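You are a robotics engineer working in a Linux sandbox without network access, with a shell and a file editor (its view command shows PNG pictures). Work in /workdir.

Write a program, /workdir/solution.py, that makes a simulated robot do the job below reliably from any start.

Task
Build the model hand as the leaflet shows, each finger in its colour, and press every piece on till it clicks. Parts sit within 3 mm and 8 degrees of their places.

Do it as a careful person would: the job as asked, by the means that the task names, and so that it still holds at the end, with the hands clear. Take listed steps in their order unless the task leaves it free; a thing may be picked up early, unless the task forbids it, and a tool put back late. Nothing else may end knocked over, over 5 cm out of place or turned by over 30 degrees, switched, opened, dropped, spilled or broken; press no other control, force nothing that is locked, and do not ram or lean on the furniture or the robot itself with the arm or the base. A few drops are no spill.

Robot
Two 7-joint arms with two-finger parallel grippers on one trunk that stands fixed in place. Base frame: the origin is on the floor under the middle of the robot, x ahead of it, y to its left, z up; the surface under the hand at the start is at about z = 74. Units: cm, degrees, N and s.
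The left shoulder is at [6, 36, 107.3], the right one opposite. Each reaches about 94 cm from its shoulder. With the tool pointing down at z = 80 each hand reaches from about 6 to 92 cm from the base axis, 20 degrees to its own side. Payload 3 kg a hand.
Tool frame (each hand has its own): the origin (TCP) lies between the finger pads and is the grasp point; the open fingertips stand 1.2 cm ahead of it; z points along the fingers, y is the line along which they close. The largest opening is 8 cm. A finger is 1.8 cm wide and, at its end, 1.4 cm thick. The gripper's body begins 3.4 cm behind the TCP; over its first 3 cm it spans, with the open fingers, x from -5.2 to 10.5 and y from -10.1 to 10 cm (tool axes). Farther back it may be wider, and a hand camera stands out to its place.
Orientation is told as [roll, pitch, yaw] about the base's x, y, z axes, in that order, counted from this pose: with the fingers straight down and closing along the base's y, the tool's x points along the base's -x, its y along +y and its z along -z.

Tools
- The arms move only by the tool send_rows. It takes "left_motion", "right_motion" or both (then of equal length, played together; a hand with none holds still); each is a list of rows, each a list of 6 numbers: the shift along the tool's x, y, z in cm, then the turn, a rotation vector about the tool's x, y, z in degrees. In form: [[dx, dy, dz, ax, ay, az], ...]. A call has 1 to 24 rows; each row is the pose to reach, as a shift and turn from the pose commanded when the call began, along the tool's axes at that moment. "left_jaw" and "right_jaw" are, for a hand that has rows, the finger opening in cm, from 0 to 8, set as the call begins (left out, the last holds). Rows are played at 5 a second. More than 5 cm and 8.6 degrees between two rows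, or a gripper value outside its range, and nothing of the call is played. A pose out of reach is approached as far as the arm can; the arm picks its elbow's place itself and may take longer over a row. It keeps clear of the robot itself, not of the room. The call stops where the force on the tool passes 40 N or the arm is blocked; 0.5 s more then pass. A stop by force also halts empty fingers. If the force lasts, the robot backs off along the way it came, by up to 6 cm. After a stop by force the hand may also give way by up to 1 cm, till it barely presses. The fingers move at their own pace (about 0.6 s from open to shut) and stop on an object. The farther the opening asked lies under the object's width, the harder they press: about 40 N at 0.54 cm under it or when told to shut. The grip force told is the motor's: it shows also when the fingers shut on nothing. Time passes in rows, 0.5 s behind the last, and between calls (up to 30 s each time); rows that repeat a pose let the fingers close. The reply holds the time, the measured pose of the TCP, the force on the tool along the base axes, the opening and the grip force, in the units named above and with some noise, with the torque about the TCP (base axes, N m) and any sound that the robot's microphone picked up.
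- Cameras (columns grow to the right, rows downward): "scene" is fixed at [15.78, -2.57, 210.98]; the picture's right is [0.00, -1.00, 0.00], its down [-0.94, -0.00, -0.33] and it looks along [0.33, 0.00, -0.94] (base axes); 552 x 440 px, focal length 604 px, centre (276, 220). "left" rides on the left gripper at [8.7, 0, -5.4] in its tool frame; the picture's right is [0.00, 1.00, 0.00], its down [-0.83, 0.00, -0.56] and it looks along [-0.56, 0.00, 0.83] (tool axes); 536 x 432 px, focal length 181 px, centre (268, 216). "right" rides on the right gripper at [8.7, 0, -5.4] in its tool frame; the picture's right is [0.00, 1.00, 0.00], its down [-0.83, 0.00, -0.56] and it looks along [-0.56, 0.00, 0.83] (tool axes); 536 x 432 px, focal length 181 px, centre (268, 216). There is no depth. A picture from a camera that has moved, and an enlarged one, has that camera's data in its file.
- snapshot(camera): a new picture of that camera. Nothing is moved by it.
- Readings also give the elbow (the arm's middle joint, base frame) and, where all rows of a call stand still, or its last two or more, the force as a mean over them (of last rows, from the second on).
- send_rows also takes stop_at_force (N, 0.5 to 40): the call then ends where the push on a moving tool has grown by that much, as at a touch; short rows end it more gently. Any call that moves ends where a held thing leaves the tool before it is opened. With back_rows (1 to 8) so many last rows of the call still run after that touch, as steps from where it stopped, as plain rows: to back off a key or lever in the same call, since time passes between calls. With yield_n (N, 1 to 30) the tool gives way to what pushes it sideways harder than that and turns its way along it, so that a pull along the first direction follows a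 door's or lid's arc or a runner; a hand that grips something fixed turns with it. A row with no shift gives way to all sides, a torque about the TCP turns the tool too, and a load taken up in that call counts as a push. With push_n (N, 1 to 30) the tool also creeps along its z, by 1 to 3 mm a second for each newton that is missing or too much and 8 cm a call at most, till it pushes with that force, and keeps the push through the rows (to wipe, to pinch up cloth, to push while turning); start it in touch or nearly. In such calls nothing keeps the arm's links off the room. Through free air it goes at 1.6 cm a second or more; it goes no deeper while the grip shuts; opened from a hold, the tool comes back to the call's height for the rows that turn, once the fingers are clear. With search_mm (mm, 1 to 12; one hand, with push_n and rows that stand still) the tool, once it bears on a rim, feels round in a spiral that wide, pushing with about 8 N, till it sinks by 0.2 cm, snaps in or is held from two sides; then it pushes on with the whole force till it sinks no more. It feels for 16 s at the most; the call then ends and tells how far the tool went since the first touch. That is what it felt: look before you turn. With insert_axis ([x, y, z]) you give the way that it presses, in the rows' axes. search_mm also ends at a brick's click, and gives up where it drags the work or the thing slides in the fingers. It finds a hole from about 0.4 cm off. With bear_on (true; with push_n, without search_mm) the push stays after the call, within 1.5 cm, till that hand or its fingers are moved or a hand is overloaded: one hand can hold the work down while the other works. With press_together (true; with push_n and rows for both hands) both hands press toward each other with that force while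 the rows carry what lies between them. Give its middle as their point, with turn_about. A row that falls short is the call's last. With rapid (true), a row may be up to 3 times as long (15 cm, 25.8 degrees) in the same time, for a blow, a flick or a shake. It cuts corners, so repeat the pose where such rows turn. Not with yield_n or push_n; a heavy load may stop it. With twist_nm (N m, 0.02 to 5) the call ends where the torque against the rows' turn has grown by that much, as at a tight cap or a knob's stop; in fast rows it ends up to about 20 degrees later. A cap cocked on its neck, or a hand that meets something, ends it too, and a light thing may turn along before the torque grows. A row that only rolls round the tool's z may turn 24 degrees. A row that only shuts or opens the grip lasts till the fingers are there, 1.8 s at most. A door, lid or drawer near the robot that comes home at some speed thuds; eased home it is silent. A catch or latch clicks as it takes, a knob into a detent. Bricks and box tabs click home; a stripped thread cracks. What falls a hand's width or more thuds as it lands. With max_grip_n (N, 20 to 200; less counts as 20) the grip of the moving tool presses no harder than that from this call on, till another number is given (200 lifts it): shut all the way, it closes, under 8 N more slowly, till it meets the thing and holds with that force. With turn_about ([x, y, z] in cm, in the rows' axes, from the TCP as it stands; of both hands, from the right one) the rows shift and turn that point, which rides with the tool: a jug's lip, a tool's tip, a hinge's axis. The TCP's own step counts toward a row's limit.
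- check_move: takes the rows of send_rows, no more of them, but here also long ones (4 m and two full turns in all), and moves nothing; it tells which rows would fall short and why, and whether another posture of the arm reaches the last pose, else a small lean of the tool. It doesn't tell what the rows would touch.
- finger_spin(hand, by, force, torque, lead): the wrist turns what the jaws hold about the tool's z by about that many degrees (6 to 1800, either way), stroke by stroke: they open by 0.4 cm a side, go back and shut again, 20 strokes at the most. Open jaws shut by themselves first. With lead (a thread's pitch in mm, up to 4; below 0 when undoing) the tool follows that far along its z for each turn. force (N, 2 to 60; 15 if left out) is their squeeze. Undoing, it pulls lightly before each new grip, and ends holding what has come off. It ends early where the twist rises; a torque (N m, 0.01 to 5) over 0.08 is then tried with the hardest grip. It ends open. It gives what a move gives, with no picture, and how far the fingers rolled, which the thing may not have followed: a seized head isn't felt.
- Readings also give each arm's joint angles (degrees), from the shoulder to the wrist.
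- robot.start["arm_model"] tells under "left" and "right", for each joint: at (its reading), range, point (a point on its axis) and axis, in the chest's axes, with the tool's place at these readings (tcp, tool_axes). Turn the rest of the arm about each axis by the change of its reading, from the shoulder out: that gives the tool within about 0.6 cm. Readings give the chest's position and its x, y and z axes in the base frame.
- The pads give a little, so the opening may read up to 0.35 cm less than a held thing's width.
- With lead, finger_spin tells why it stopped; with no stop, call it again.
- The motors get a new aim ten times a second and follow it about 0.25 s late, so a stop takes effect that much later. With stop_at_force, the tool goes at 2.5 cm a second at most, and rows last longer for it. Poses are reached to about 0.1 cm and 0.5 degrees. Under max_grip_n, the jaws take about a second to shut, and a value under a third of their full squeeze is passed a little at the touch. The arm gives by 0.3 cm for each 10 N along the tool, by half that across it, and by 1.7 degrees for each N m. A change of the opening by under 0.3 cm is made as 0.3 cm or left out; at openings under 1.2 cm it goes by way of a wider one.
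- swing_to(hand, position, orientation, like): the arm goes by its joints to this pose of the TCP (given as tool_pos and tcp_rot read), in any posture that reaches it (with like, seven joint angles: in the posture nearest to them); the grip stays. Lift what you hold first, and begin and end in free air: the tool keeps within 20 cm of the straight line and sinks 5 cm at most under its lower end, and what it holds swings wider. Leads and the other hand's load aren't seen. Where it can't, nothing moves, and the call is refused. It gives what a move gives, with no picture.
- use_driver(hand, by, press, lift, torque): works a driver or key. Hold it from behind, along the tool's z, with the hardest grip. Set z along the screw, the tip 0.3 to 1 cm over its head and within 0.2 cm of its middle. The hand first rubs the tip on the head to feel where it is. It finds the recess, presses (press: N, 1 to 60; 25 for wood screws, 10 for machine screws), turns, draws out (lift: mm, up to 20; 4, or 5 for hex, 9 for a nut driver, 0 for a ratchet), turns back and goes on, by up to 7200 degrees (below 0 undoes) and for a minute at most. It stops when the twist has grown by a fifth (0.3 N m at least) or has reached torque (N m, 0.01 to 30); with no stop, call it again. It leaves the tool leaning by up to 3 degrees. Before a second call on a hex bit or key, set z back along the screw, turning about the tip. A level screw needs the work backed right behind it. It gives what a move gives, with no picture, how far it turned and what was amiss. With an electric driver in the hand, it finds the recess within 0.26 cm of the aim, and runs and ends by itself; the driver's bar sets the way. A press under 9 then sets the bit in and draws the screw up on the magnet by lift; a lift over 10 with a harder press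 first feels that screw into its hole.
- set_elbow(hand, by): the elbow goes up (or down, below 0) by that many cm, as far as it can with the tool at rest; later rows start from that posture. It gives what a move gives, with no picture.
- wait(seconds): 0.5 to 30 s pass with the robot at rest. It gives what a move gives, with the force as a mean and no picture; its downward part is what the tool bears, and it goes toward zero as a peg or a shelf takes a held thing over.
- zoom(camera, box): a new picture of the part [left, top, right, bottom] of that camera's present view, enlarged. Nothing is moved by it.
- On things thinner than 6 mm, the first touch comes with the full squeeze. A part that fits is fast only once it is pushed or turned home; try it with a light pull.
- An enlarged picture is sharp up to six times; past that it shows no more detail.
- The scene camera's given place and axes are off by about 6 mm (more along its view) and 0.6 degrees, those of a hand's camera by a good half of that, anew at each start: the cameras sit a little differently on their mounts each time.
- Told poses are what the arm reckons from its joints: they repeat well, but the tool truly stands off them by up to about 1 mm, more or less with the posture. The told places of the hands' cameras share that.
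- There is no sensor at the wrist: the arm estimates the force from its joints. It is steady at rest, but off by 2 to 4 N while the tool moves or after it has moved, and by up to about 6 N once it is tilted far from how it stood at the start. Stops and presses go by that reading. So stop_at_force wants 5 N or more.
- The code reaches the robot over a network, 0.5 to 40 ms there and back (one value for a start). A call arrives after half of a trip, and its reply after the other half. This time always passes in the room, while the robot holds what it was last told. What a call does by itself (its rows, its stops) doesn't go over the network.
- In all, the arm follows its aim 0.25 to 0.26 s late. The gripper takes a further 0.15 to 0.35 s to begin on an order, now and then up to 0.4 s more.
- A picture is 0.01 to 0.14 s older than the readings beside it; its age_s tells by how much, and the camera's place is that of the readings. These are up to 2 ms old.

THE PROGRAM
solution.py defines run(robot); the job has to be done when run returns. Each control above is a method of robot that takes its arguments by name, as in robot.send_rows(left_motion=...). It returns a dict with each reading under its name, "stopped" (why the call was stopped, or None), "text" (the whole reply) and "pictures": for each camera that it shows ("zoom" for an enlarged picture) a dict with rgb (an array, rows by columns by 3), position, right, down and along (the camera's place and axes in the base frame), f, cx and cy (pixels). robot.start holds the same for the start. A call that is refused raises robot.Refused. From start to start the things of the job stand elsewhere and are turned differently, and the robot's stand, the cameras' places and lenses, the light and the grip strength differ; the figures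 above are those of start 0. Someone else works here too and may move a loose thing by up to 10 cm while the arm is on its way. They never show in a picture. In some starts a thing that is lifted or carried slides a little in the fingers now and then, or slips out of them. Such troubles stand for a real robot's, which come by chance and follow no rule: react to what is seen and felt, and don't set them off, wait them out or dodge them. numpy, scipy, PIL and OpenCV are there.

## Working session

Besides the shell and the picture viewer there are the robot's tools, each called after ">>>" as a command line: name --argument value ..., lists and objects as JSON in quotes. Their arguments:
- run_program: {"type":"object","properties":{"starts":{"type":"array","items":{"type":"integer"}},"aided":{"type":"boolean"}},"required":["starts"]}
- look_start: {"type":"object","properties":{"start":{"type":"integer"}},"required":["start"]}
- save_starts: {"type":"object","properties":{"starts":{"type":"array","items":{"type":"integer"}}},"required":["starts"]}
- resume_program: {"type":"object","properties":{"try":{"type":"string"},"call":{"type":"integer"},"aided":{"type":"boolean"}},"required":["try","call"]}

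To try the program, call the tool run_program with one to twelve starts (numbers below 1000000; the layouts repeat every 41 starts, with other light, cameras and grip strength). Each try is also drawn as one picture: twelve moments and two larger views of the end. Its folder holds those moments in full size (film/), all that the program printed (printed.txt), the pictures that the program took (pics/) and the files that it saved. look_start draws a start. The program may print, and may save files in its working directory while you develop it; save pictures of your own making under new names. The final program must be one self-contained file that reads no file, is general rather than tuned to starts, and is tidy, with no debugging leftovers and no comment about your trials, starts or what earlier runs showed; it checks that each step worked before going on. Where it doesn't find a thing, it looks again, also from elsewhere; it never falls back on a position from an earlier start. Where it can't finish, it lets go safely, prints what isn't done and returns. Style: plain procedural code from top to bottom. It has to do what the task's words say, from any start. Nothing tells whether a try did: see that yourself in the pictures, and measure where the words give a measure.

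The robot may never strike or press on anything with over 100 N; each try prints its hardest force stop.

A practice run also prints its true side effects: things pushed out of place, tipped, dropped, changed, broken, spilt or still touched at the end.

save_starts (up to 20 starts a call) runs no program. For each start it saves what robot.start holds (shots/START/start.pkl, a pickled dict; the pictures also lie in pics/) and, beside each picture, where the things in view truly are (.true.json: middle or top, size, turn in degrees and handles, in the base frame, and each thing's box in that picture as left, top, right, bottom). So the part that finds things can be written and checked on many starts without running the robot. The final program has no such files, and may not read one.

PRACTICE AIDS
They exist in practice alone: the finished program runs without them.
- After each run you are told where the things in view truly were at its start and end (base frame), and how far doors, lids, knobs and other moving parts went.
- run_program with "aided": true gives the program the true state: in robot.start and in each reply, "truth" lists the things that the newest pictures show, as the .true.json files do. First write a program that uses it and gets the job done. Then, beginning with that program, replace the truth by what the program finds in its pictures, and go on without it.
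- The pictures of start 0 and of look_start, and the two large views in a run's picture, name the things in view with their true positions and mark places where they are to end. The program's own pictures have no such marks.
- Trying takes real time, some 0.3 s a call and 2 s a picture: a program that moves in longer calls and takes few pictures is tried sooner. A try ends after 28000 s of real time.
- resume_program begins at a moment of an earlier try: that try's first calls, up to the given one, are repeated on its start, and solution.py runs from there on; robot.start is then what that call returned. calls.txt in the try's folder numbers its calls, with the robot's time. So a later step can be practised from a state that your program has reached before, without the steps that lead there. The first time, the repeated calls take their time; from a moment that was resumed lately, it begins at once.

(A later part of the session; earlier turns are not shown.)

```bash
cd /workdir; cat dev/p1*.py dev/p2*.py
```

```text
"""Builds the model hand: palm on the stand, then thumb, knuckles, middle joints and tips.

Units are cm and degrees. A pose is a 4 x 4 matrix, a shape a list of convex
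parts (arrays of corners), and a cloud an array of points on surfaces.
"""
import itertools

import cv2
import numpy as np
from scipy import ndimage
from scipy.optimize import linear_sum_assignment
from scipy.spatial import ConvexHull, cKDTree
from scipy.spatial.distance import cdist
from scipy.spatial.transform import Rotation

# ---------------------------------------------------------------- the kit

TABLE = 74.0
SIDE = {'left': 1, 'right': -1}
OTHER = {'left': 'right', 'right': 'left'}

# (colour, kind): radius, length of the body, radius of the peg on top; in the leaflet's order.
PIECES = {
    ('red', 'knuckle'): (1.10, 3.0, 0.375), ('red', 'tip'): (1.00, 3.0, 0),
    ('orange', 'knuckle'): (0.98, 3.6, 0.375), ('yellow', 'knuckle'): (0.98, 4.0, 0.375),
    ('green', 'knuckle'): (0.98, 3.7, 0.375), ('blue', 'knuckle'): (0.93, 3.0, 0.375),
    ('orange', 'middle'): (0.90, 2.3, 0.3), ('yellow', 'middle'): (0.90, 2.6, 0.3),
    ('green', 'middle'): (0.90, 2.4, 0.3), ('blue', 'middle'): (0.85, 2.0, 0.3),
    ('orange', 'tip'): (0.83, 2.4, 0), ('yellow', 'tip'): (0.83, 2.5, 0),
    ('green', 'tip'): (0.83, 2.4, 0), ('blue', 'tip'): (0.78, 2.2, 0),
}
FINGERS = ('orange', 'yellow', 'green', 'blue')
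PEG = 0.9
# The palm's frame: origin under the wrist, x from the thumb to the little finger, z up.
PALM_PEGS = {'red': (-6.8, 3.6), 'orange': (-3.45, 8.3), 'yellow': (-1.15, 8.6),
             'green': (1.15, 8.3), 'blue': (3.45, 7.6)}
PALM_FACES = [
    [(-2.4, 0), (2.45, 0), (3.9, 1.8), (4.25, 2.55), (4.6, 7.6), (-4.6, 7.6), (-4.6, 0.75)],
    [(-4.5, 0.7), (-7.7, 2.5), (-7.9, 2.75), (-8.0, 3.6), (-4.5, 3.6)],
    [(-5.4, 3.55), (-4.6, 4.6), (-4.0, 4.6), (-4.0, 3.55)],
    [(-4.6, 7.0), (-4.6, 8.3), (2.3, 8.3), (2.3, 7.0)],
    [(-2.3, 8.0), (-2.3, 8.6), (0, 8.6), (0, 8.0)],
]
PALM_MIDDLE = np.array([-0.7, 0, 4.5])
STUMP_TOP = 6.2


# ---------------------------------------------------------------- poses and shapes

def rating(pair):
    """Fits and plans come as (rating, result), rated by a fit's quality or a plan's effort."""
    return pair[0]


def unit(v):
    return np.asarray(v, float) / np.linalg.norm(v)


def heading(v):
    return np.degrees(np.arctan2(v[1], v[0]))


def wrap(angle):
    return (angle + 180) % 360 - 180


def shift(x=0.0, y=0.0, z=0.0):
    T = np.eye(4)
    T[:3, 3] = x, y, z
    return T


def turn(x=0.0, y=0.0, z=0.0):
    """The pose that turns by this rotation vector."""
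    T = np.eye(4)
    T[:3, :3] = cv2.Rodrigues(np.radians([x, y, z], dtype=float))[0]
    return T


def turn_of(T):
    return Rotation.from_matrix(T[:3, :3]).as_rotvec(degrees=True)


def turning(a, b):
    """The smallest turn that takes the direction a to b."""
    return turn(*Rotation.align_vectors(b, a)[0].as_rotvec(degrees=True))


def apart(a, b):
    """The distance and the angle between two poses."""
    return np.linalg.norm(a[:3, 3] - b[:3, 3]), np.linalg.norm(turn_of(np.linalg.inv(a) @ b))


def apply(T, points):
    return np.asarray(points) @ T[:3, :3].T + T[:3, 3]


def placed(T, shape):
    return [apply(T, part) for part in shape]


def lowest(T, parts):
    return apply(T, np.vstack(parts))[:, 2].min()


def raised(T, by):
    return shift(z=by) @ T


DOWN = turn(y=180)


def tool_pose(point, yaw, pitch=0.0):
    """Fingers closing level; with pitch > 0 they point along yaw, the camera underneath."""
    return shift(*point) @ turn(z=yaw) @ turn(y=-pitch) @ DOWN


def box(x0, x1, y0, y1, z0, z1):
    return np.array([(x, y, z) for x in (x0, x1) for y in (y0, y1) for z in (z0, z1)], float)


def turned(profile, x=0.0, y=0.0):
    """A round convex part with an upright axis, from its (height, radius) profile."""
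    a = np.radians(np.arange(0, 360, 18))
    return np.vstack([np.c_[x + r * np.cos(a), y + r * np.sin(a), z + 0 * a] for z, r in profile])


def peg(x, z, radius, length=PEG):
    return turned([(z - 0.3, radius), (z + length - 0.1, radius), (z + length, radius - 0.1)], x)


def piece_shape(radius, length, peg_radius):
    """A finger piece, its socket at the origin and its axis along z."""
    foot = [(0, 0.87 * radius), (0.2, radius)]
    if not peg_radius:
        dome = [(length - radius + radius * np.sin(a), radius * np.cos(a)) for a in np.radians(range(0, 91, 15))]
        return [turned(foot + dome)]
    waist = length / 2
    return [turned(foot + [(waist + 0.05, 0.9 * radius)]),
            turned([(waist - 0.05, 0.9 * radius), (length - 0.4, radius), (length, 0.85 * radius)]),
            peg(0, length, peg_radius)]


SHAPES = {name: piece_shape(*sizes) for name, sizes in PIECES.items()}
SHAPES['palm'] = ([np.array([(x, y, z) for x, z in face for y in (-1.2, 1.2)]) for face in PALM_FACES]
                  + [peg(x, z, 0.45) for x, z in PALM_PEGS.values()])
# The stand has the palm's axes: the thick peg is on the thumb's side, at -x.
STAND_BASE = [box(-7, 7, -5, 5, 0, 2)]
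STUMP = [np.vstack([turned([(2, 1)]) * (3.0, 2.1, 1), turned([(STUMP_TOP, 1)]) * (2.4, 1.5, 1)]),
         peg(-1, STUMP_TOP, 0.6, 1.4), peg(1, STUMP_TOP, 0.4, 1.4)]
SHAPES['stand'] = STAND_BASE + STUMP
# What else stands on the table: two dowel boards, the palm's rack and the leaflet on its easel.
for name, half, pins in (('long board', 10.5, (-7.5, -2.5, 2.5, 7.5)), ('short board', 8.0, (-5, 0, 5))):
    SHAPES[name] = [box(-half, half, -5.25, 5.25, 0, 0.9)]
    SHAPES[name] += [peg(x, 0.9, 0.3) + (0, y, 0) for x in pins for y in (-2.8, 2.8)]
SHAPES['rack'] = [box(-4.8, 4.8, -3.5, 3.5, 0, 0.8), box(-4.5, 4.5, 1.3, 2.1, 0, 3.2),
                  box(-4.5, 4.5, -2.1, -1.3, 0, 3.2)]
SHAPES['leaflet'] = [np.vstack([box(0, 19, -21, 21, 0, 0), box(12.5, 15.5, -21, 21, 27, 27)])]


def label(name):
    return name if isinstance(name, str) else ' '.join(name)


def places(stand):
    """Where each part belongs with the stand at this pose."""
    found = {'stand': stand, 'palm': stand @ shift(z=STUMP_TOP)}
    tops = {colour: found['palm'] @ shift(x, 0, z) for colour, (x, z) in PALM_PEGS.items()}
    for name, (_, length, _) in PIECES.items():
        found[name] = tops[name[0]]
        tops[name[0]] = found[name] @ shift(z=length)
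    return found


SHAPES['model'] = [part for name, T in places(np.eye(4)).items() for part in placed(T, SHAPES[name])]


def finger_shape(gap, sweep=0.0):
    """Both fingers in the tool frame; sweep adds the room that each crosses as it shuts."""
    inner, outer = gap / 2 - sweep, gap / 2
    finger = np.vstack([box(-0.9, 0.9, inner, outer + 1.4, 1.2, 1.2), box(-1.05, 1.05, inner, outer + 2.6, -3.4, -3.4)])
    return [finger, finger * (1, -1, 1)]


GRIPPER_BODY = [box(-1.9, 1.9, -10.1, 10.1, -9.5, -3.4), box(-5.2, -1.9, -1.6, 1.6, -8.5, -5.0),
                box(7.5, 11.0, -1.8, 1.8, -8.7, -5.1), box(1.9, 9.0, -1.2, 1.2, -10.5, -7.0),
                box(-4.4, 4.4, -4.4, 4.4, -16.0, -10.5)]
# The dark pads at the widest opening, and the camera's nominal mount, in the tool frame.
PAD = np.array([(0.74, 5.0, 1.08), (0.71, 4, 1.11), (-0.56, 4, 1.12), (-0.85, 4, 0.59), (-0.85, 4, -0.55),
                (-0.86, 4.85, -0.55), (0.74, 5.0, -0.49)])
MOUNT = shift(8.651, 0, -5.323) @ turn(y=-34.22) @ turn(z=90)


# ---------------------------------------------------------------- pictures

# Colour sectors about the table's own colour: from, to (degrees) and the least saturation.
HUES = {'red': (-22, 45, 0.45), 'orange': (-69, -22, 0.58), 'yellow': (-110, -69, 0.58),
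        'green': (-200, -110, 0.40), 'blue': (80, 160, 0.48)}
BLUR = 1.0
COOL = np.array([-0.45, 0.89], np.float32)


def project(view, points):
    """Pixel places and depths of points."""
    p = (points - view['eye']) @ view['axes'].T
    depth = np.maximum(p[..., 2], 0.5)
    return view['centre'] + view['f'] * p[..., :2] / depth[..., None], depth


def on_level(view, pixels, z):
    """Where the rays through these pixels meet the level z."""
    pixels = np.asarray(pixels, float)
    rays = np.concatenate([(pixels - view['centre']) / view['f'], np.ones_like(pixels[..., :1])], -1) @ view['axes']
    return view['eye'] + rays * (z - view['eye'][2]) / np.minimum(rays[..., 2:], -0.02)


def sample(image, pixels, outside=0):
    pixels = np.asarray(pixels, np.float32)
    return cv2.remap(image, pixels[..., 0], pixels[..., 1], cv2.INTER_LINEAR, borderValue=outside)


def silhouette(view, parts):
    mask = np.zeros(view['light'].shape, np.uint8)
    for part in parts:
        corners = np.clip(project(view, part)[0], -3e4, 3e4) * 16
        cv2.fillConvexPoly(mask, cv2.convexHull(corners.astype(np.int32)), 1, shift=4)
    return mask


def tool_of(picture):
    """The pose of the tool whose camera took this picture."""
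    told = shift(*picture['position'])
    told[:3, :3] = np.c_[picture['right'], picture['down'], picture['along']]
    return told @ np.linalg.inv(MOUNT)


def make_view(picture, gap, camera, hiding=()):
    """A hand camera's picture: its corrected place, its colours against the table's,
    and what the gripper and these parts leave open."""
    tool = tool_of(picture)
    lens = tool @ camera['mount']
    colour = np.log(cv2.GaussianBlur(picture['rgb'].astype(np.float32), (0, 0), 0.8) + 6)
    view = {'tool': tool, 'eye': lens[:3, 3], 'axes': lens[:3, :3].T, 'f': picture['f'],
            'centre': np.array([picture['cx'], picture['cy']]) - 0.5, 'light': colour.mean(2),
            'chroma': colour[..., [0, 2]] - colour[..., [1]] - camera['table'], 'scores': {}}
    view['rgb'] = picture['rgb']  # dbg
    gripper = silhouette(view, placed(tool, finger_shape(gap) + GRIPPER_BODY[:1]) + list(hiding))
    view['open'] = (cv2.distanceTransform(1 - gripper, cv2.DIST_L2, 3) > view['f'] / 200).astype(np.float32)
    return view


def hide(views, parts):
    """Marks what these parts cover in the views as telling nothing."""
    for view in views:
        clear = cv2.distanceTransform(1 - silhouette(view, parts), cv2.DIST_L2, 3) > view['f'] / 40
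        view['open'] = view['open'] * clear
        view['scores'] = {}


def against_table(view):
    """Per pixel: its whiteness, and its coolness and brightness over the table round it, which sun and shade tint."""
    both = np.dstack([view['chroma'] @ COOL, view['light']])
    few = both[::8, ::8]
    plain = ((np.linalg.norm(view['chroma'], axis=2) < 0.24) & (view['open'] > 0))[::8, ::8]
    usual = np.median(few[plain], 0) if plain.sum() > 50 else np.array([0, np.median(few[..., 1])], np.float32)
    white = (both - usual) @ np.array([1, 0.25], np.float32)
    plain &= abs(white[::8, ::8]) < 0.1
    half = max(6, int(13 / 8 * view['f'] / max(15, view['eye'][2] - TABLE)))
    ground = np.zeros((9, 11, 2), np.float32)
    for i, j in np.ndindex(9, 11):
        window = np.s_[max(0, 6 * i + 3 - half):6 * i + 3 + half, max(0, 6 * j + 3 - half):6 * j + 3 + half]
        ground[i, j] = np.median(few[window][plain[window]], 0) if plain[window].sum() > 10 else usual
    return white, *np.moveaxis(both - cv2.resize(ground, both.shape[1::-1]), 2, 0)


def colour_scores(view, colour):
    """Per pixel: how much it has this colour (above 0 if it has), and whether it tells anything (0 or 1)."""
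    scores = view['scores']
    if colour in HUES and colour not in scores:
        red, blue = view['chroma'][..., 0], view['chroma'][..., 1]
        first, last, least = HUES[colour]
        inside = (np.degrees(np.arctan2(blue, red)) - first) % 360 < last - first
        scores[colour] = np.where(inside, np.clip((np.hypot(red, blue) - least) / 0.2, -1, 1), -1), view['open']
    elif colour == 'any':
        scores.setdefault(colour, (np.dstack([view['light'], 1.5 * view['chroma']]) / np.float32(0.15), view['open']))
    elif colour not in scores:
        coloured = np.max([colour_scores(view, hue)[0] for hue in HUES], 0) > 0
        white, cool, light = against_table(view)
        grey = (cool - 0.1 * np.clip(light, -1.2, 0.5) - 0.1) / 0.05
        wood = (-cool - 0.12 * np.clip(light, -0.4, 0.6) - 0.15) / 0.08
        white = (white - 0.07) / 0.04
        for key, score, covered in (('grey', grey, coloured), ('white', white, coloured),
                                    ('wood', wood, coloured | (grey > 1))):
            known = view['open'] * (1 - cv2.dilate(covered.astype(np.uint8), np.ones((5, 5))))
            scores[key] = np.clip(score, -2, 6 if key == 'grey' else 1), known
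    return scores[colour]


def outline(view, parts, count=160):
    """Points along the silhouette of these parts, with their outward directions in the picture."""
    starts, ends = [], []
    for part in parts:
        hull = part[cv2.convexHull(project(view, part)[0].astype(np.float32), returnPoints=False)[:, 0]]
        starts.append(hull)
        ends.append(np.roll(hull, -1, 0))
    starts, ends = np.vstack(starts), np.vstack(ends)
    runs = project(view, ends)[0] - project(view, starts)[0]
    lengths = np.linalg.norm(runs, axis=1) + 1e-9
    total = np.cumsum(lengths)
    along = np.arange(0.3, total[-1], max(1.5, total[-1] / count / len(parts) ** 0.5))
    i = np.searchsorted(total, along)
    points = ends[i] + (starts[i] - ends[i]) * ((total[i] - along) / lengths[i])[:, None]
    normals = runs[i][:, ::-1] * (1, -1) / lengths[i][:, None]
    if len(parts) > 1 and len(points):
        free = sample(silhouette(view, parts), [project(view, points)[0] + 2 * normals])[0] == 0
        points, normals = points[free], normals[free]
    return points, normals


def edge_offsets(view, colour, pixels, normals, reach):
    """How far along each normal the colour ends, or for 'any' changes (pixels); how clearly; and whether it shows."""
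    step = max(0.5, reach / 24)
    width = int(round(max(2.5, 0.2 * reach) / step))
    count = int(round(reach / step)) + width
    offsets = step * np.arange(-count, count + 1)
    lines = pixels[:, None] + offsets[:, None] * normals[:, None]
    score, known = (sample(image, lines) for image in colour_scores(view, colour))
    drop = -ndimage.correlate1d(score, np.sign(np.arange(-width, width + 1)) / width, axis=1)
    drop = np.linalg.norm(drop, axis=2) if colour == 'any' else drop
    known = ndimage.minimum_filter1d(known, 2 * width + 1, axis=1) > 0.5
    peaks = known & (drop >= ndimage.maximum_filter1d(drop, 3, axis=1)) & (abs(offsets) <= reach)
    rows = np.arange(len(pixels))
    best = np.clip(np.argmax(peaks * np.minimum(drop, 4) * np.exp(-(offsets / reach) ** 2), 1), 1, 2 * count - 1)
    before, at, after = (drop[rows, best + k] for k in (-1, 0, 1))
    fine = np.clip((after - before) / np.maximum(2 * (2 * at - before - after), 1e-6), -0.5, 0.5)
    return offsets[best] + step * fine, np.clip(1.5 * at - 0.5, 0, 1) * peaks[rows, best], known[:, count]


def filling(T, shapes, views):
    """How far the shapes are filled with their colour in these views, from -1 to 1."""
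    good = shown = 0.0
    for colour, parts in shapes.items():
        for view in views:
            mask = cv2.erode(silhouette(view, placed(T, parts)), np.ones((3, 3))) > 0
            score, known = colour_scores(view, colour)
            good += (np.clip(2 * score[mask], -1, 1) * known[mask]).sum()
            shown += known[mask].sum()
    return good / max(shown, 10.0)


def fit(T, shapes, views, spread, reaches=(0.8, 0.5, 0.3, 0.2, 0.1, 0.1)):
    """Moves the pose T till the outlines of shapes {colour: parts} lie on the edges in the views.

    spread is how far T may be off: cm along and degrees about the base's axes. Each view may
    also be off sideways a little, the more the farther away, and blur may move all its edges in
    or out. Gives the fit's quality (0 to 1) and the pose.
    """
    middle = np.vstack([part for parts in shapes.values() for part in parts]).mean(0)
    play = [0.03 + 0.008 * max(0, np.linalg.norm(view['eye'] - apply(T, middle)) - 10) for view in views]
    prior = np.r_[spread[:3], np.radians(spread[3:]), np.ravel([(side, side, BLUR) for side in play])] ** -2.0
    gone = np.zeros(len(prior))
    eased = views
    for reach in reaches:
        centre = apply(T, middle)
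        normal, pull = np.diag(prior), -prior * gone
        met, shown = 0.0, 1e-9
        for k, view in enumerate(eased):
            for colour, parts in shapes.items():
                points, normals = outline(view, placed(T, parts))
                if len(points) < 4:
                    continue
                pixels, depth = project(view, points)
                pixel = depth.mean() / view['f']
                offsets, sure, known = edge_offsets(view, colour, pixels, normals, max(3.0, reach / pixel))
                errors = (offsets - gone[8 + 3 * k]) * depth / view['f']
                slant = (normals * (pixels - view['centre'])).sum(1) / view['f']
                push = normals @ view['axes'][:2] - slant[:, None] * view['axes'][2]
                J = np.zeros((len(points), len(prior)))
                J[:, :6] = np.c_[push, np.cross(points - centre, push)]
                J[:, 6 + 3 * k:9 + 3 * k] = np.c_[normals, depth / view['f']]
                weight = sure / (1 + (errors / max(0.4 * reach, pixel)) ** 2) * 40 / max(40, len(points))
                weight /= (0.015 + pixel + 0.1 * reach) ** 2
                normal += J.T @ (J * weight[:, None])
                pull += J.T @ (errors * weight)
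                met += np.mean(sure * known * np.exp(-(errors / max(0.5 * reach, 0.05 + pixel)) ** 2)) / pixel
                shown += (0.7 * known.mean() + 0.3) / pixel
        step = np.linalg.solve(normal, pull)
        gone += step
        T = shift(*(centre + step[:3])) @ turn(*np.degrees(step[3:6])) @ shift(*-centre) @ T
        slips = gone[6:].reshape(-1, 3)[:, :2]
        eased = [dict(view, eye=view['eye'] - slip @ view['axes'][:2]) for view, slip in zip(views, slips)]
    return met / shown * (1 if 'any' in shapes else np.clip(0.4 + filling(T, shapes, eased), 0, 1)), T


def true_mount(view):
    """Where the camera sits on the gripper, from its view of the open pads; None if they don't show clearly."""
    pads = {'pad': [PAD, PAD * (1, -1, 1)]}
    light = view['light']
    dark = np.percentile(light[silhouette(view, placed(view['tool'], pads['pad'])) > 0], 20)
    score = np.clip(((dark + np.median(light)) / 2 + 0.1 - light) / 0.2, -1, 1).astype(np.float32)
    view['scores']['pad'] = score, np.ones_like(score)
    quality, seen = fit(view['tool'], pads, [view], [1, 1, 1, 0.4, 0.4, 0.4], (1.0, 0.8, 0.5, 0.3, 0.2, 0.1, 0.1))
    return np.linalg.inv(seen) @ view['tool'] @ MOUNT if quality > 0.4 else None
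```

```bash
cd /workdir; cat dev/p3*.py
```

```text
# ---------------------------------------------------------------- finding things

CELL = 0.25
CORNER = np.array([10.0, -75.0])
GRID = CORNER + CELL * np.dstack(np.mgrid[:420, :600])
ON_TABLE = [1.5, 1.5, 0.01, 0.01, 0.01, 10]


def looks(name):
    """The parts of a thing that show its outline, by their colour."""
    if name in PIECES:
        return {name[0]: SHAPES[name]}
    if name == 'palm':
        return {'grey': SHAPES[name]}
    return {'wood': SHAPES[name] if name == 'rack' else SHAPES[name][:1]}


def middle(name, T):
    return apply(T, PALM_MIDDLE if name == 'palm' else (0, 0, PIECES[name][1] / 2 if name in PIECES else 2))


def showing(views, point, size):
    """The sharpest views of a thing of this size at this point; two from one place only if the first cuts it off."""
    chosen, whole = [], []
    for view in sorted(views, key=lambda v: np.linalg.norm(point - v['eye']) / v['f']):
        pixel, depth = project(view, point)
        room = min(*pixel, *(np.array(view['light'].shape[::-1]) - pixel)) * depth / view['f']
        if room > -size / 4 and depth > 3 and all(np.linalg.norm(view['eye'] - eye) > 0.5 for eye in whole):
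            chosen.append(view)
            whole += [view['eye']] * int(room > size / 2)
    return chosen[:4]


def colour_map(views, colour, z):
    """From above, at the level z: the middle one of the scores that the views give, 0 where none tells."""
    points = np.dstack([GRID, np.full(GRID.shape[:2], z)])
    maps = []
    for view in views:
        score, known = (sample(image, project(view, points)[0]) for image in colour_scores(view, colour))
        maps.append(np.where(known > 0.9, score, np.inf))
    maps = np.sort(maps, 0)
    told = np.isfinite(maps).sum(0)
    return np.where(told > 0, np.take_along_axis(maps, np.maximum(told[None] - 1, 0) // 2, 0)[0], 0).astype(np.float32)


def best_rectangle(scores, length, width, angles):
    """The pose on the table of the rectangle that has the best scores inside and the worst round it."""
    small = cv2.resize(np.clip(scores, -1, 1), None, fx=0.5, fy=0.5, interpolation=cv2.INTER_AREA)
    x, y = 2 * CELL * np.mgrid[-50:51, -50:51]
    found = []
    for angle in angles:
        c, s = np.cos(np.radians(angle)), np.sin(np.radians(angle))
        beyond = np.maximum(abs(x * c + y * s) - length / 2, abs(y * c - x * s) - width / 2)
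        fits = cv2.filter2D(small, -1, ((beyond < 0) - 0.6 * ((beyond > 0) & (beyond < 1.5))).astype(np.float32))
        i, j = np.unravel_index(np.argmax(fits), fits.shape)
        found.append((fits[i, j], angle, *GRID[2 * i, 2 * j]))
    _, angle, x, y = max(found)
    return shift(x, y, TABLE) @ turn(z=angle)


def footprint(parts, margin=0.0):
    mask = np.zeros(GRID.shape[:2], np.uint8)
    for part in parts:
        corners = (part[:, 1::-1] - CORNER[::-1]) / CELL * 16
        cv2.fillConvexPoly(mask, cv2.convexHull(corners.astype(np.int32)), 1, shift=4)
    return cv2.distanceTransform(1 - mask, cv2.DIST_L2, 3) <= margin / CELL


def table_edge(view, start, way):
    """How far from start the table goes along this way: to the first step in brightness or colour."""
    steps = np.arange(0, 30, 0.25)
    points = start + steps[:, None, None] * np.array(way) + np.arange(-7, 7, 0.5)[:, None] * np.cross(way, (0, 0, 1))
    pixels = project(view, points)[0]
    strip = np.median(np.dstack([sample(view['light'], pixels), 2 * sample(view['chroma'], pixels)]), 1)
    change = np.linalg.norm(strip[4:] - strip[:-4], axis=1) > 0.25
    return steps[np.argmax(change) + 3] if change.any() else steps[-1]


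def open_table(edges, leaflet):
    """The cells of the table, without those behind the leaflet."""
    inside = (GRID[..., 0] > edges['near']) & (GRID[..., 1] < edges['left']) & (GRID[..., 1] > edges['right'])
    return inside & ~footprint(placed(leaflet, [box(0.3, 60, -21.5, 21.5, 0, 0)]))


def best_fit(name, guesses, views, spread, reaches):
    """Fits a thing roughly from each guess and finely from the best three; gives (quality, pose)."""
    rough = sorted((fit(T, looks(name), views[:2], spread, reaches) for T in guesses), key=lambda found: -found[0])
    return max((fit(T, looks(name), views, spread) for _, T in rough[:3]), key=rating)


def share_out(fits, least):
    """From fits {(spot, name): (quality, pose)}, each name's pose such that all go best with a spot of their own."""
    spots, names = (list(dict.fromkeys(key[k] for key in fits)) for k in (0, 1))
    gains = np.array([[max(0, fits[spot, name][0] - least) for name in names] for spot in spots])
    gains = gains.reshape(len(spots), len(names))
    log('share', [fits[spots[i], names[j]][0] for i, j in zip(*linear_sum_assignment(-gains))])  # dbg
    return {names[j]: fits[spots[i], names[j]][1] for i, j in zip(*linear_sum_assignment(-gains)) if gains[i, j] > 0}


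def find_leaflet(views):
    """The leaflet's pose: where its rim is white in these views and the ground just outside is not."""
    inside, outside = (np.array([(-out, y, max(0, -out)) for y in range(-20, 21)]
                                + [(0.53 * z, side * (21 + out), z) for side in (-1, 1) for z in range(1, 24)])
                       for out in (-0.6, 0.6))
    places = np.mgrid[62:100:0.5, -20:24:0.5, TABLE:TABLE + 1].reshape(3, -1, 1).transpose(1, 2, 0)
    found = []
    for yaw in range(-20, 21, 2):
        gain = sum(sign * sample(np.clip(colour_scores(view, 'white')[0], -1, 1),
                                 project(view, places + apply(turn(z=yaw), rim))[0], -1)
                   for view in views for sign, rim in ((1, inside), (-1, outside))).sum(1)
        found.append((gain.max(), yaw, *places[gain.argmax(), 0]))
    _, yaw, x, y, z = max(found)
    return shift(x, y, z) @ turn(z=yaw)


def right_way_round(stand, views):
    """The stand's pose, turned by half a turn if the lettering shows at +y and not at -y."""
    x, y = np.mgrid[-3.5:3.5:0.1, 2.9:4.4:0.1]
    marks = {-1: [], 1: []}
    for view in showing(views, stand[:3, 3], 12):
        clear = view['open'] * (1 - cv2.dilate(silhouette(view, placed(stand, STUMP)), np.ones((9, 9))))
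        for side in marks:
            pixels = project(view, apply(stand, np.dstack([x, side * y, 0 * x + 2])))[0]
            light, seen = sample(view['light'], pixels), sample(clear, pixels) > 0.9
            if seen.mean() > 0.5:
                marks[side].append(np.median(abs(light[3:] - light[:-3])[seen[3:] & seen[:-3]]))
    front, back = (max(marks[side], default=0.03) for side in (-1, 1))
    log('s', [10 * front, 10 * back])  # dbg
    return stand @ turn(z=180) if back > 1.2 * front else stand


def find_wooden(views, free):
    """The poses of the boards, the stand and the rack."""
    names = ('long board', 'short board', 'stand', 'rack')
    wood = np.where(free, colour_map(views, 'wood', TABLE + 1.2), -1)
    untried, fits = wood.copy(), {}
    for spot, size in enumerate(names):
        rough = best_rectangle(untried, *np.ptp(SHAPES[size][0], axis=0)[:2], range(0, 180, 5))
        seen = showing(views, rough[:3, 3], 18)
        near = np.where(footprint(placed(rough, SHAPES[size][:1]), 3), untried, -1)
        for name in names:
            T = best_rectangle(near, *np.ptp(SHAPES[name][0], axis=0)[:2], range(0, 180, 5))
            fits[spot, name] = fit(T, looks(name), seen, ON_TABLE, (1.5, 1.2, 0.8, 0.5, 0.3, 0.2)) if seen else (0, T)
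        best = max(names, key=lambda name: fits[spot, name][0])
        untried[footprint(placed(fits[spot, best][1], SHAPES[best][:1]), 0.7)] = -1
    return share_out(fits, 0.25)


def find_palm(views, free, floor):
    """The palm's pose, lying on either face or upright on a grey patch within the free cells, or None."""
    grey = colour_map(views, 'grey', TABLE + 2.5)
    spots, found = [], [(0.4, None)]
    for least in (0, 2, 3.5):
        labels, count = ndimage.label(ndimage.binary_opening((grey > least) & free, np.ones((5, 5))))
        for patch in (GRID[labels == k + 1] for k in range(count)):
            spot = patch.mean(0)
            if 8 < len(patch) * CELL ** 2 < 200 and all(np.linalg.norm(spot - other) > 1.5 for other in spots):
                spots.append(spot)
    for spot in spots:
        seen = showing(views, np.r_[spot, TABLE + 2], 14)
        guesses = [shift(*spot, TABLE + z) @ turn(z=yaw) @ turn(x=tilt) @ shift(*-PALM_MIDDLE)
                   for z, tilt in ((1.4, 90), (1.4, -90), (4.8, 0)) for yaw in range(0, 360, 30)]
        if seen:
            found.append(best_fit('palm', guesses, seen, [2, 2, 0.7, 8, 8, 25], (2, 1.5, 1, 0.7, 0.5)))
    log('palm', [round(f[0], 2) for f in found[1:]])  # dbg
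    pose = max(found, key=rating)[1]
    return None if pose is None else grounded('palm', pose, floor, views)


def heights_at(heights, points):
    i, j = np.moveaxis(np.rint((points[..., :2] - CORNER) / CELL).astype(int), -1, 0)
    return heights[np.clip(i, 0, heights.shape[0] - 1), np.clip(j, 0, heights.shape[1] - 1)]


def main_axis(points):
    return np.linalg.eigh(np.cov(points.T))[1][:, -1]


def patches(views, colour, floor):
    """The patches of this colour on the things whose heights floor gives, each as points on a level."""
    found = []
    for view in sorted(views, key=lambda v: (v['eye'][2] - TABLE) / v['f']):
        score, known = colour_scores(view, colour)
        count, labels = cv2.connectedComponents(((score > 0) & (known > 0) & ~view['taken']).astype(np.uint8))
        for k in range(1, count):
            pixels = np.argwhere(labels == k)[:, ::-1]
            levels = TABLE + np.array([0.9, 1.9, 2.9])
            points = np.array([on_level(view, pixels.mean(0), z) for z in levels])
            area = len(pixels) * (project(view, points[0])[1] / view['f']) ** 2
            if len(pixels) < 6 or not 1.2 < area < 60 or heights_at(floor, points[0]) > TABLE + 15:
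                continue
            votes = [np.mean([np.prod([sample(image, [[project(other, point)[0]]])
                                       for image in colour_scores(other, colour)])
                              for other in showing(views, point, 0) or [view]]) for point in points]
            votes -= 0.2 * abs(levels - 0.9 - heights_at(floor, points))
            patch = on_level(view, pixels, levels[np.argmax(votes)])
            if max(votes) > 0 and all(np.linalg.norm((patch.mean(0) - other.mean(0))[:2]) > 1.3 for other in found):
                found.append(patch)
    return found


def fit_piece(name, patch, views, floor):
    """The best pose for this piece on a patch: lying either way round, leaning, or standing on the floor there."""
    centre = shift(z=-PIECES[name][1] / 2 - (0.15 if PIECES[name][2] else 0))
    ways = [turn(z=heading(main_axis(patch)) + extra) @ turn(y=90) for extra in (0, 180, 60, 120, 240, 300)]
    guesses = [shift(*patch.mean(0)) @ way @ centre for way in ways + [np.eye(4)]]
    quality, T = best_fit(name, guesses, views, [1, 1, 0.5, 15, 15, 30], (1.0, 0.7, 0.4, 0.2))
    if abs(T[2, 2]) < 0.9:
        return quality, T
    ground = np.median(heights_at(floor, apply(T, CLOUDS[name])))
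    return fit(shift(*middle(name, T)[:2], ground), looks(name), views, ON_TABLE)


def fit_patch(names, patch, views, floor):
    """For each piece its best fit to a patch or, as this may be of two that touch, to one of its halves."""
    fits = {name: fit_piece(name, patch, views, floor) for name in names}
    if max(quality for quality, _ in fits.values()) < 0.75:
        for name, half in itertools.product(names, np.array_split(patch[np.argsort(patch @ main_axis(patch))], 2)):
            fits[name] = max(fits[name], fit_piece(name, half, views, floor), key=rating)
    return fits


def find_pieces(views, names, floor, near=None):
    """The poses of those of these pieces that show; with near, only round that point."""
    found = {}
    for colour in dict.fromkeys(name[0] for name in names):
        left, count = [name for name in names if name[0] == colour], None
        for view in views:
            view['taken'] = np.zeros(view['light'].shape, bool)
        while left and len(found) != count:
            fits, count = {}, len(found)
            for spot, patch in enumerate(patches(views, colour, floor)):
                seen = showing(views, patch.mean(0), 5)
                if seen and (near is None or np.linalg.norm((patch.mean(0) - near)[:2]) < 3):
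                    fits.update({(spot, name): best for name, best in fit_patch(left, patch, seen, floor).items()})
            for name, T in share_out(fits, 0.45).items():
                if all(np.linalg.norm(middle(name, T) - middle(*other)) > 1.3 for other in found.items()):
                    found[name] = grounded(name, T, floor, views)
                    left.remove(name)
                    for view in views:
                        covered = silhouette(view, placed(T, SHAPES[name]))
                        view['taken'] |= ndimage.binary_dilation(covered, iterations=3)
    return found


def grounded(name, T, floor, views):
    """A part's measured pose, never below the table.
    Where it lies about flat on even ground, it is laid exactly so and fitted again."""
    centre = middle(name, T)
    if name == 'palm':
        half, up, lean, play = 1.2, T[:3, 1] * np.sign(T[2, 1]), 4.5, 0.35
    else:
        half, up, lean, play = 0.97 * PIECES[name][0], unit((0, 0, 1) - T[2, 2] * T[:3, 2] + 1e-9), 10, 0.7
    under = heights_at(floor, apply(T, CLOUDS[name]))
    ground = np.median(under)
    even = np.mean(abs(under - ground) < 0.2) > 0.7
    if even and up[2] > np.cos(np.radians(lean)) and abs(centre[2] - half - ground) < play:
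        flat = shift(*centre[:2], ground + half) @ turning(up, (0, 0, 1)) @ shift(*-centre) @ T
        return fit(flat, looks(name), showing(views, centre, 5), ON_TABLE)[1]
    return raised(T, max(0, TABLE - lowest(T, SHAPES[name])))


def height_map(things):
    """The height of the highest thing over each cell."""
    heights = np.full(GRID.shape[:2], TABLE, np.float32)
    for name, T in things.items():
        for part in placed(T, SHAPES[name]):
            low, high = ((edge[:2] - CORNER) / CELL for edge in (part.min(0), part.max(0)))
            window = tuple(slice(max(0, int(a)), max(0, int(b) + 2)) for a, b in zip(low, high))
            faces = ConvexHull(part).equations
            level = GRID[window] @ faces[:, :2].T + faces[:, 3] - 0.1
            up = faces[:, 2] > 0.02
            top = np.min(-level[..., up] / faces[up, 2], -1)
            inside = (level + top[..., None] * faces[:, 2]).max(-1) < 0.02
            heights[window] = np.where(inside, np.maximum(heights[window], top - 0.1), heights[window])
    return heights
```

```bash
cd /workdir; cat dev/p6*.py; ls runs/049_start577; head -c 3000 runs/049_start577/log.txt
```

```text
# ---------------------------------------------------------------- looking

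# For one survey after another, the camera's stations: x, distance from the middle, and slant toward the robot.
STATIONS = [((57, 21, 9), (77, 22, 0)), ((58, 30, 20), (72, 29, 0)), ((56, 12, 15), (80, 16, 0))]


def enlarged(job, hand, column, row, half):
    """A picture of the part of this hand's view that lies half a width round a pixel."""
    rows, columns = job[hand]['first']['rgb'].shape[:2]
    half = np.clip(half, 45, columns / 2) * np.array([1, rows / columns])
    centre = np.clip((column, row), half, (columns, rows) - half)
    box = np.rint(np.r_[centre - half, centre + half]).astype(int).tolist()
    return job['robot'].zoom(camera=hand, box=box)['pictures']['zoom']


def look(job, hand, point, half, hiding=()):
    """A view of what lies within half (cm) of a point."""
    arm, lens = job[hand], job[hand]['first']
    x, y, z = apply(np.linalg.inv(arm['tool'] @ arm['camera']['mount']), point)
    picture = enlarged(job, hand, *(lens['f'] * np.array([x, y, half]) / z + (lens['cx'], lens['cy'], 0)))
    return make_view(picture, arm['gap'], arm['camera'], hiding)


def calibrate(arm, pictures):
    """Finds the camera's mount and the table's colour in it from plain pictures, the first mostly of the table."""
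    nominal = {'mount': MOUNT, 'table': np.zeros(2, np.float32)}
    views = [make_view(picture, 8, nominal) for picture in pictures + [arm['first']]]
    mounts = [np.linalg.inv(MOUNT) @ mount for mount in map(true_mount, views) if mount is not None] or [np.eye(4)]
    offset = np.median([np.r_[mount[:3, 3], turn_of(mount)] for mount in mounts], 0)
    log('mount', np.array([np.r_[mount[:3, 3], turn_of(mount)] for mount in mounts]).tolist())  # dbg
    arm['camera'] = {'mount': MOUNT @ shift(*offset[:3]) @ turn(*offset[3:]),
                     'table': np.median(views[0]['chroma'][140:250, 130:400].reshape(-1, 2), 0)}


def note_stand(job, stand):
    """Notes where the stand is, with all that is on it."""
    job['site'] = job['things']['stand'] = stand
    job['things'].update({name: places(stand)[name] for name in job['built']})


def tall_parts(job):
    """The stump and what is on it."""
    things = job['things']
    built = [part for name in job['built'] for part in placed(things[name], SHAPES[name])]
    return placed(things['stand'], STUMP) + built


def model_looks(job):
    """The parts of the model so far, in the stand's frame, by their colour."""
    shapes = {'wood': STAND_BASE, 'grey': list(STUMP[:1] if 'palm' in job['built'] else STUMP)}
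    for name, T in places(np.eye(4)).items():
        if name in job['built']:
            shapes.setdefault('grey' if name == 'palm' else name[0], []).extend(placed(T, SHAPES[name]))
    return shapes


def floor_map(job, without=None):
    """The heights on which a part can lie; very high where none can."""
    under = {name: T for name, T in job['things'].items() if name not in [*PIECES, *job['built'], without]}
    return np.where(open_table(job['edges'], under['leaflet']), height_map(under), TABLE + 30)


def survey(job):
    """Looks over the whole table with both cameras, each time from other stations, and notes where everything is."""
    stations = STATIONS[job['surveys'] % len(STATIONS)]
    job['surveys'] += 1
    wide, views = {}, []
    for hand, side in SIDE.items():
        arm, plain, tiles = job[hand], [], []
        rest(job, OTHER[hand])
        for x, y, slant in stations:
            travel(job, hand, camera_at((x, side * y, 112), 180, slant))
            jaws(job, hand, 8)
            plain.append(job['robot'].snapshot(camera=hand)['pictures'][hand])
            tiles += [enlarged(job, hand, arm['first']['cx'] + side * inward, arm['first']['cy'] - 24, 107)
                      for inward in (55, -41)]
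        if 'camera' not in arm:
            calibrate(arm, plain)
        wide[hand] = [make_view(picture, 8, arm['camera']) for picture in plain]
        views += wide[hand] + [make_view(picture, 8, arm['camera']) for picture in tiles]
    keep('survey', views)  # dbg
    if job['surveys'] == 1:
        job['edges'] = {'near': 40 - min(19, table_edge(wide['right'][0], (40, -22, TABLE), (-1, 0, 0))),
                        'left': 44 + table_edge(wide['left'][0], (52, 44, TABLE), (0, 1, 0)),
                        'right': -44 - table_edge(wide['right'][0], (52, -44, TABLE), (0, -1, 0))}
    find_all(job, views, [wide[hand][1] for hand in SIDE])
    log('surveyed', job['edges'], show(job))  # dbg
    surveyed(job)  # dbg


def find_all(job, views, far_views):
    """Notes the poses of the leaflet, the wooden things and the loose parts, as far as these views show them."""
    before, things = job['things'], {'leaflet': find_leaflet(far_views)}
    table = open_table(job['edges'], things['leaflet'])
    hide(views, placed(things['leaflet'], SHAPES['leaflet']))
    things.update(find_wooden(views, table))
    if 'stand' not in things:
        raise Trouble("the stand doesn't show")
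    if things['stand'][:3, 0] @ before.get('stand', np.eye(4))[:3, 0] < 0:
        things['stand'] = things['stand'] @ turn(z=180)
    if not job['built']:
        things['stand'] = right_way_round(things['stand'], views)
    job['things'] = things
    note_stand(job, things['stand'])
    if 'palm' not in things:
        palm = find_palm(views, table & ~footprint(placed(things['stand'], STUMP), 0.5), floor_map(job))
        if palm is not None:
            things['palm'] = palm
    hide(views, tall_parts(job))
    things.update(find_pieces(views, [name for name in PIECES if name not in things], floor_map(job)))
    job['things'] = {**before, **things}


def overlook(job, hand, point):
    """A tool pose over a point from which the camera shows it."""
    span = (point - job[hand]['shoulder']) * (1, 1, 0)
    return tool_pose(point - unit(span) * max(0, np.linalg.norm(span) - 76), heading(span) + 180, -34)


def viewpoint(job, hand, options, most):
    """The first of these tool poses in which the arm has room and no more than this strain,
    or else the one that comes nearest to that."""
    arm, best = job[hand], NEVER
    for pose in options:
        strain, joints = posture(arm, pose)
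        if best[0] > 0 and joints is not None and strain - most < best[0]:
            room = rooms_along(job, hand, [joints] + track(arm, joints, [pose @ shift(y=y) for y in (-2, 2)])).min()
            if room > -0.5:
                best = min(best, (max(0, strain - most) + 100 * max(0, 1 - room), pose), key=rating)
    if best[1] is None:
        raise Trouble('there is no place to look from')
    return best[1]


def close_views(job, hand, T, point, half):
    """Two enlarged views of a point, from different places over the tool pose T."""
    arm, views = job[hand], []
    rest(job, OTHER[hand])
    back = np.r_[unit((arm['shoulder'] - T[:3, 3])[:2]), 0]
    for height, aside in ((half + 3, 4), (half, -1)):
        options = [shift(*(pull * back)) @ raised(base, height + more) @ shift(y=aside * way)
                   for base in (T, overlook(job, hand, point))
                   for more in (0, 4, 10, 18) for pull in (0, 3) for way in (1, -1)]
        travel(job, hand, viewpoint(job, hand, options, min(posture(arm, T)[0], 100) + 40))
        jaws(job, hand, 8)
        views.append(look(job, hand, point, half))
    return views


def inspect(job, name, hand, T):
    """Measures a part and its neighbours from close by, over the tool pose T."""
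    things = job['things']
    old = things[name]
    point = middle(name, old)
    views = close_views(job, hand, T, point, 6 if name in PIECES else 11)
    keep('inspect', views, name, dict(things))  # dbg
    for other in ('long board', 'short board', 'rack'):
        if other in things and np.linalg.norm(apply(things[other], CLOUDS[other]) - point, axis=1).min() < 5:
            spread = [0.3, 0.3, 0.01, 0.01, 0.01, 1]
            things[other] = fit(things[other], looks(other), views, spread, (0.6, 0.4, 0.2, 0.2))[1]
    if name in PIECES:
        kin = [other for other in PIECES if other[0] == name[0] and other not in job['built']]
        hide(views, tall_parts(job))
        found = find_pieces(views, kin, floor_map(job), point)
        if name not in found and any(seen[2, 2] > 0.9 for seen in found.values()):
            # From above, a standing middle joint looks like a tip.
            found = find_pieces(views, [name], floor_map(job), point) or found
        quality = float(bool(found))
        if found and name not in found and min(found) in things:
            things[name] = things[min(found)]
        elif name not in found:
            del things[name]
        things.update(found)
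    elif name == 'palm':
        upright = shift(*apply(old, (0, 0, 8))[:2], TABLE + 0.3) @ turn(z=heading(old[:3, 0]))
        ways = np.eye(4), turn(z=180), shift(-3.4) @ turn(z=180)
        guesses = [T @ way for T in (old, upright) for way in ways] if old[2, 2] > 0.7 else [old]
        quality, seen = max((fit(T, looks(name), views, [1, 1, 0.5, 6, 6, 6], (1.0, 0.7, 0.5, 0.3, 0.2, 0.1, 0.1))
                             for T in guesses), key=rating)
        things[name] = grounded(name, seen, floor_map(job, name), views)
    else:
        quality, seen = fit(old, model_looks(job), views, ON_TABLE, (1.0, 0.7, 0.5, 0.3, 0.2, 0.1, 0.1))
        things[name] = right_way_round(seen, views)
    log('inspected', name, quality, name in things and np.array(apart(old, things[name])), show(job, name))  # dbg
    if quality < 0.35 and name == 'palm':
        del things[name]
    if quality < 0.35 or name not in things:
        raise Trouble('it is not where it was seen')


def finger_leans(job):
    """How far each finger's tip stands off its place, by the line from knuckle to tip in views from either side."""
    things, ways, offsets = job['things'], [], []
    point = apply(things['palm'], (0, 0, 12.6))
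    for hand, side in SIDE.items():
        rest(job, OTHER[hand])
        options = [camera_at(point + apply(turn(z=side * bearing), (distance, 0, 3)), side * bearing + 180 + off, 62)
                   for distance in (24, 20) for bearing in (55, 48, 62) for off in (0, -8, 8)]
        travel(job, hand, viewpoint(job, hand, options, 40))
        jaws(job, hand, 8)
        view = look(job, hand, point, 9)
        keep('model', [view], job['site'], hand)  # dbg
        across = unit(np.cross(point - view['eye'], (0, 0, 1)))
        seen = {}
        for name in itertools.product(FINGERS, ('knuckle', 'tip')):
            quality, T = fit(things[name], looks(name), [view], np.r_[2 * abs(across[:2]) + 0.01, 1, 0.01, 0.01, 0.01])
            log('lean', name, quality)  # dbg
            if quality < 0.25:
                raise Trouble(f"the {label(name)} doesn't show in its place")
            seen[name] = across @ (T - things[name])[:3, 3]
        ways.append(across[:2])
        offsets.append([4 / 3 * (seen[colour, 'tip'] - seen[colour, 'knuckle']) for colour in FINGERS])
    return dict(zip(FINGERS, np.linalg.solve(ways, offsets).T))


def measure_grip(job, hand, view, spread):
    """Corrects the pose of the held part in the fingers from a view of it."""
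    arm = job[hand]
    shapes = looks(arm['load'])
    colour_scores(view, *shapes)
    local = dict(view, eye=apply(np.linalg.inv(arm['tool']), view['eye']), axes=view['axes'] @ arm['tool'][:3, :3])
    found = [fit(arm['grip'], shapes, [local], spread)]
    if found[0][0] < 0.6:
        shapes = {'any': SHAPES['palm']} if arm['load'] == 'palm' else shapes
        found += [fit(shift(x, 0, z) @ turn(y=angle) @ arm['grip'], shapes, [local], 2 * np.array(spread),
                      (1.0, 0.8, 0.5, 0.3, 0.2, 0.1, 0.1))
                  for x, z in ((0, 0), (0.6, 0), (-0.6, 0), (0, 0.6), (0, -0.6)) for angle in (0, -20, 20)]
    quality, grip = max([found[0]] + [(quality - 0.1, grip) for quality, grip in found[1:]], key=rating)
    keep('grip', [local], arm['load'], arm['grip'], grip)  # dbg
    log('grip', arm['load'], quality, len(found), (grip - arm['grip'])[:3, 3], turn_of(grip @ np.linalg.inv(arm['grip'])), show({'things': {arm['load']: arm['tool'] @ grip}}))  # dbg
    if quality < 0.3:
        raise Trouble("it doesn't show in the fingers as it should")
    arm['grip'] = grip
c01.pkl
calls.txt
film
film.png
first.pkl
k025_survey.pkl
k031_inspect.pkl
k075_survey.pkl
k099_survey.pkl
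k123_survey.pkl
k147_survey.pkl
k171_survey.pkl
k195_survey.pkl
k221_survey.pkl
log.txt
pics
printed.txt
solution.py
t075.pkl
t099.pkl
t123.pkl
t147.pkl
t171.pkl
t195.pkl
t221.pkl
0 t0 r0 route right roll 110 room 2 z 104 1 ok
2 t4 r3 send right 16 {} [ 53.98 -33.97 107.  ] off [0.04 0.22] 8.00 [   3  -11    0  132    0   60 -108] ()
2 t4 r3 route left roll -180 room 2 z 99 1 ok
4 t9 r7 send left 24 {} [ 53.13  22.74 102.69] off [0.04 0.29] 8.00 [  16  -14    0  148  -12   26 -122] ()
5 t11 r8 send left 6 {} [ 51.41  20.95 103.54] off [0.07 0.29] 8.00 [  20  -18   -2  151  -21   24 -144] ()
8 t11 r13 route left roll 0 room 2 z 103 1 ok
10 t13 r15 send left 7 {} [ 72.85  22.11 102.61] off [0.16 0.14] 8.00 [  15   15   -4  118  -21   14 -150] ()
13 t13 r20 mount ((-0.16 0.07 -0.38 0.02 0.07 0.12) (-0.15 0.06 -0.37 0.02 0.04 0.08) (-0.14 0.06 -0.36 0.02 0.04 0.10))
13 t13 r20 route left roll 70 room 2 z 103 1 ok
15 t17 r23 send left 15 {} [ 53.94  33.99 107.06] off [0.09 0.1 ] 8.00 [   7  -12   -4  132   -1   60 -107] ()
15 t17 r23 route right roll 70 room 2 z 104 1 ok
17 t20 r27 send right 14 {} [ 51.47 -20.95 103.58] off [0.1  0.15] 8.00 [  14  -18    5  151  -16   23 -148] ()
20 t20 r31 route right roll 0 room 2 z 103 1 ok
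22 t22 r32 send right 7 {} [ 72.82 -22.15 102.69] off [0.16 0.33] 8.00 [   8   15    3  118  -26   15 -146] ()
25 t22 r34 mount ((-0.14 -0.09 -0.73 0.02 0.07 0.15) (-0.15 -0.09 -0.72 0.03 0.08 0.12) (-0.14 -0.11 -0.69 0.02 0.08 0.16))
25 t22 r46 share (0.88 0.37 0.49 0.56)
25 t22 r46 s (0.09 0.82)
25 t22 r48 palm (0.18 0.00)
25 t22 r49 share (0.99 0.88)
25 t22 r54 share (0.94 0.93 0.49)
25 t22 r56 share (0.92 0.96 0.99)
25 t22 r58 share (0.92 0.88 0.87)
25 t22 r60 share (0.97 0.77)
25 t22 r60 share ()
25 t22 r60 surveyed {near:26.50 left:58.50 right:-73.75} ((leaflet [86.   5.5 77.8] -2 0) (long board [69.67 19.62 77.8 ] 94 0) (short board [ 67.61 -23.68  77.8 ] 101 0) (stand [71.52 -4.34 77.8 ] 163 0 err [-0.08 -0.04 -0.  ] 162.00 0) (rack [ 83.46 -23.47  77.8 ] 84 0) (rt [79.54  6.82 74.97] -19 90 err [0.04 0.02 0.07] -20.00 92) (rk [55.8  12.06 75.07] 6 90 err [ 0.1  -0.04  0.07] 6.00 89) (ok [81.75 21.08 74.95] 39 90 err [0.05 0.08 0.05] 38.00 90) (ot [61.98 33.23 74.8 ] 99 90 err [0.08 0.03 0.  ] 99.00 92) (om [ 56.5  -26.09  74.87] 209 90 err [ 0.1  -0.09 -0.03] -150.00 89) (ym [59.59 23.06 74.87] -70 90 err [ 0.09  0.06 -0.03] -70.00 89) (yk [ 80.58 -36.7   74.95] 124 90 err [-0.12 -0.    0.05] 124.00 90) (yt [ 52.91 -20.81  74.8 ] -15 90 err [ 0.11 -0.11  0.  ] -16.00 92) (gt [ 58.26 -11.94  74.8 ] -78 90 err [ 0.06 -0.04  0.  ] -78.00 92) (gm [57.1   5.57 74.87] -45 90 err [ 0.   -0.03 -0.03] -45.00 89) (gk [54.03 -3.54 74.95] 5 90 err [ 0.03 -0.04  0.05] 5.00 90) (bt [73.27 15.04 75.66] 20 90 err [0.07 0.04 0.06] 20.00 93) (bk [ 64.06 -29.4   75.8 ] 220 90 err [-0.14 -0.1   0.  ] -140.00 89))
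25 t22 r60 site [46. 10.]
25 t22 r64 plan stand 2.29 (right (163 0) 5.04)
25 t22 r64 route right roll -17 room 2 z 93 1 ok
27 t36 r73 send right 8 {} [70.26 -8.08 93.24] off [0.12 0.29] 8.00 [  14   35   12   89   -8   56 -135] ()
28 t36 r75 route right roll 0 room 2 z 90 1 ok
30 t37 r76 send right 3 {} [7
```

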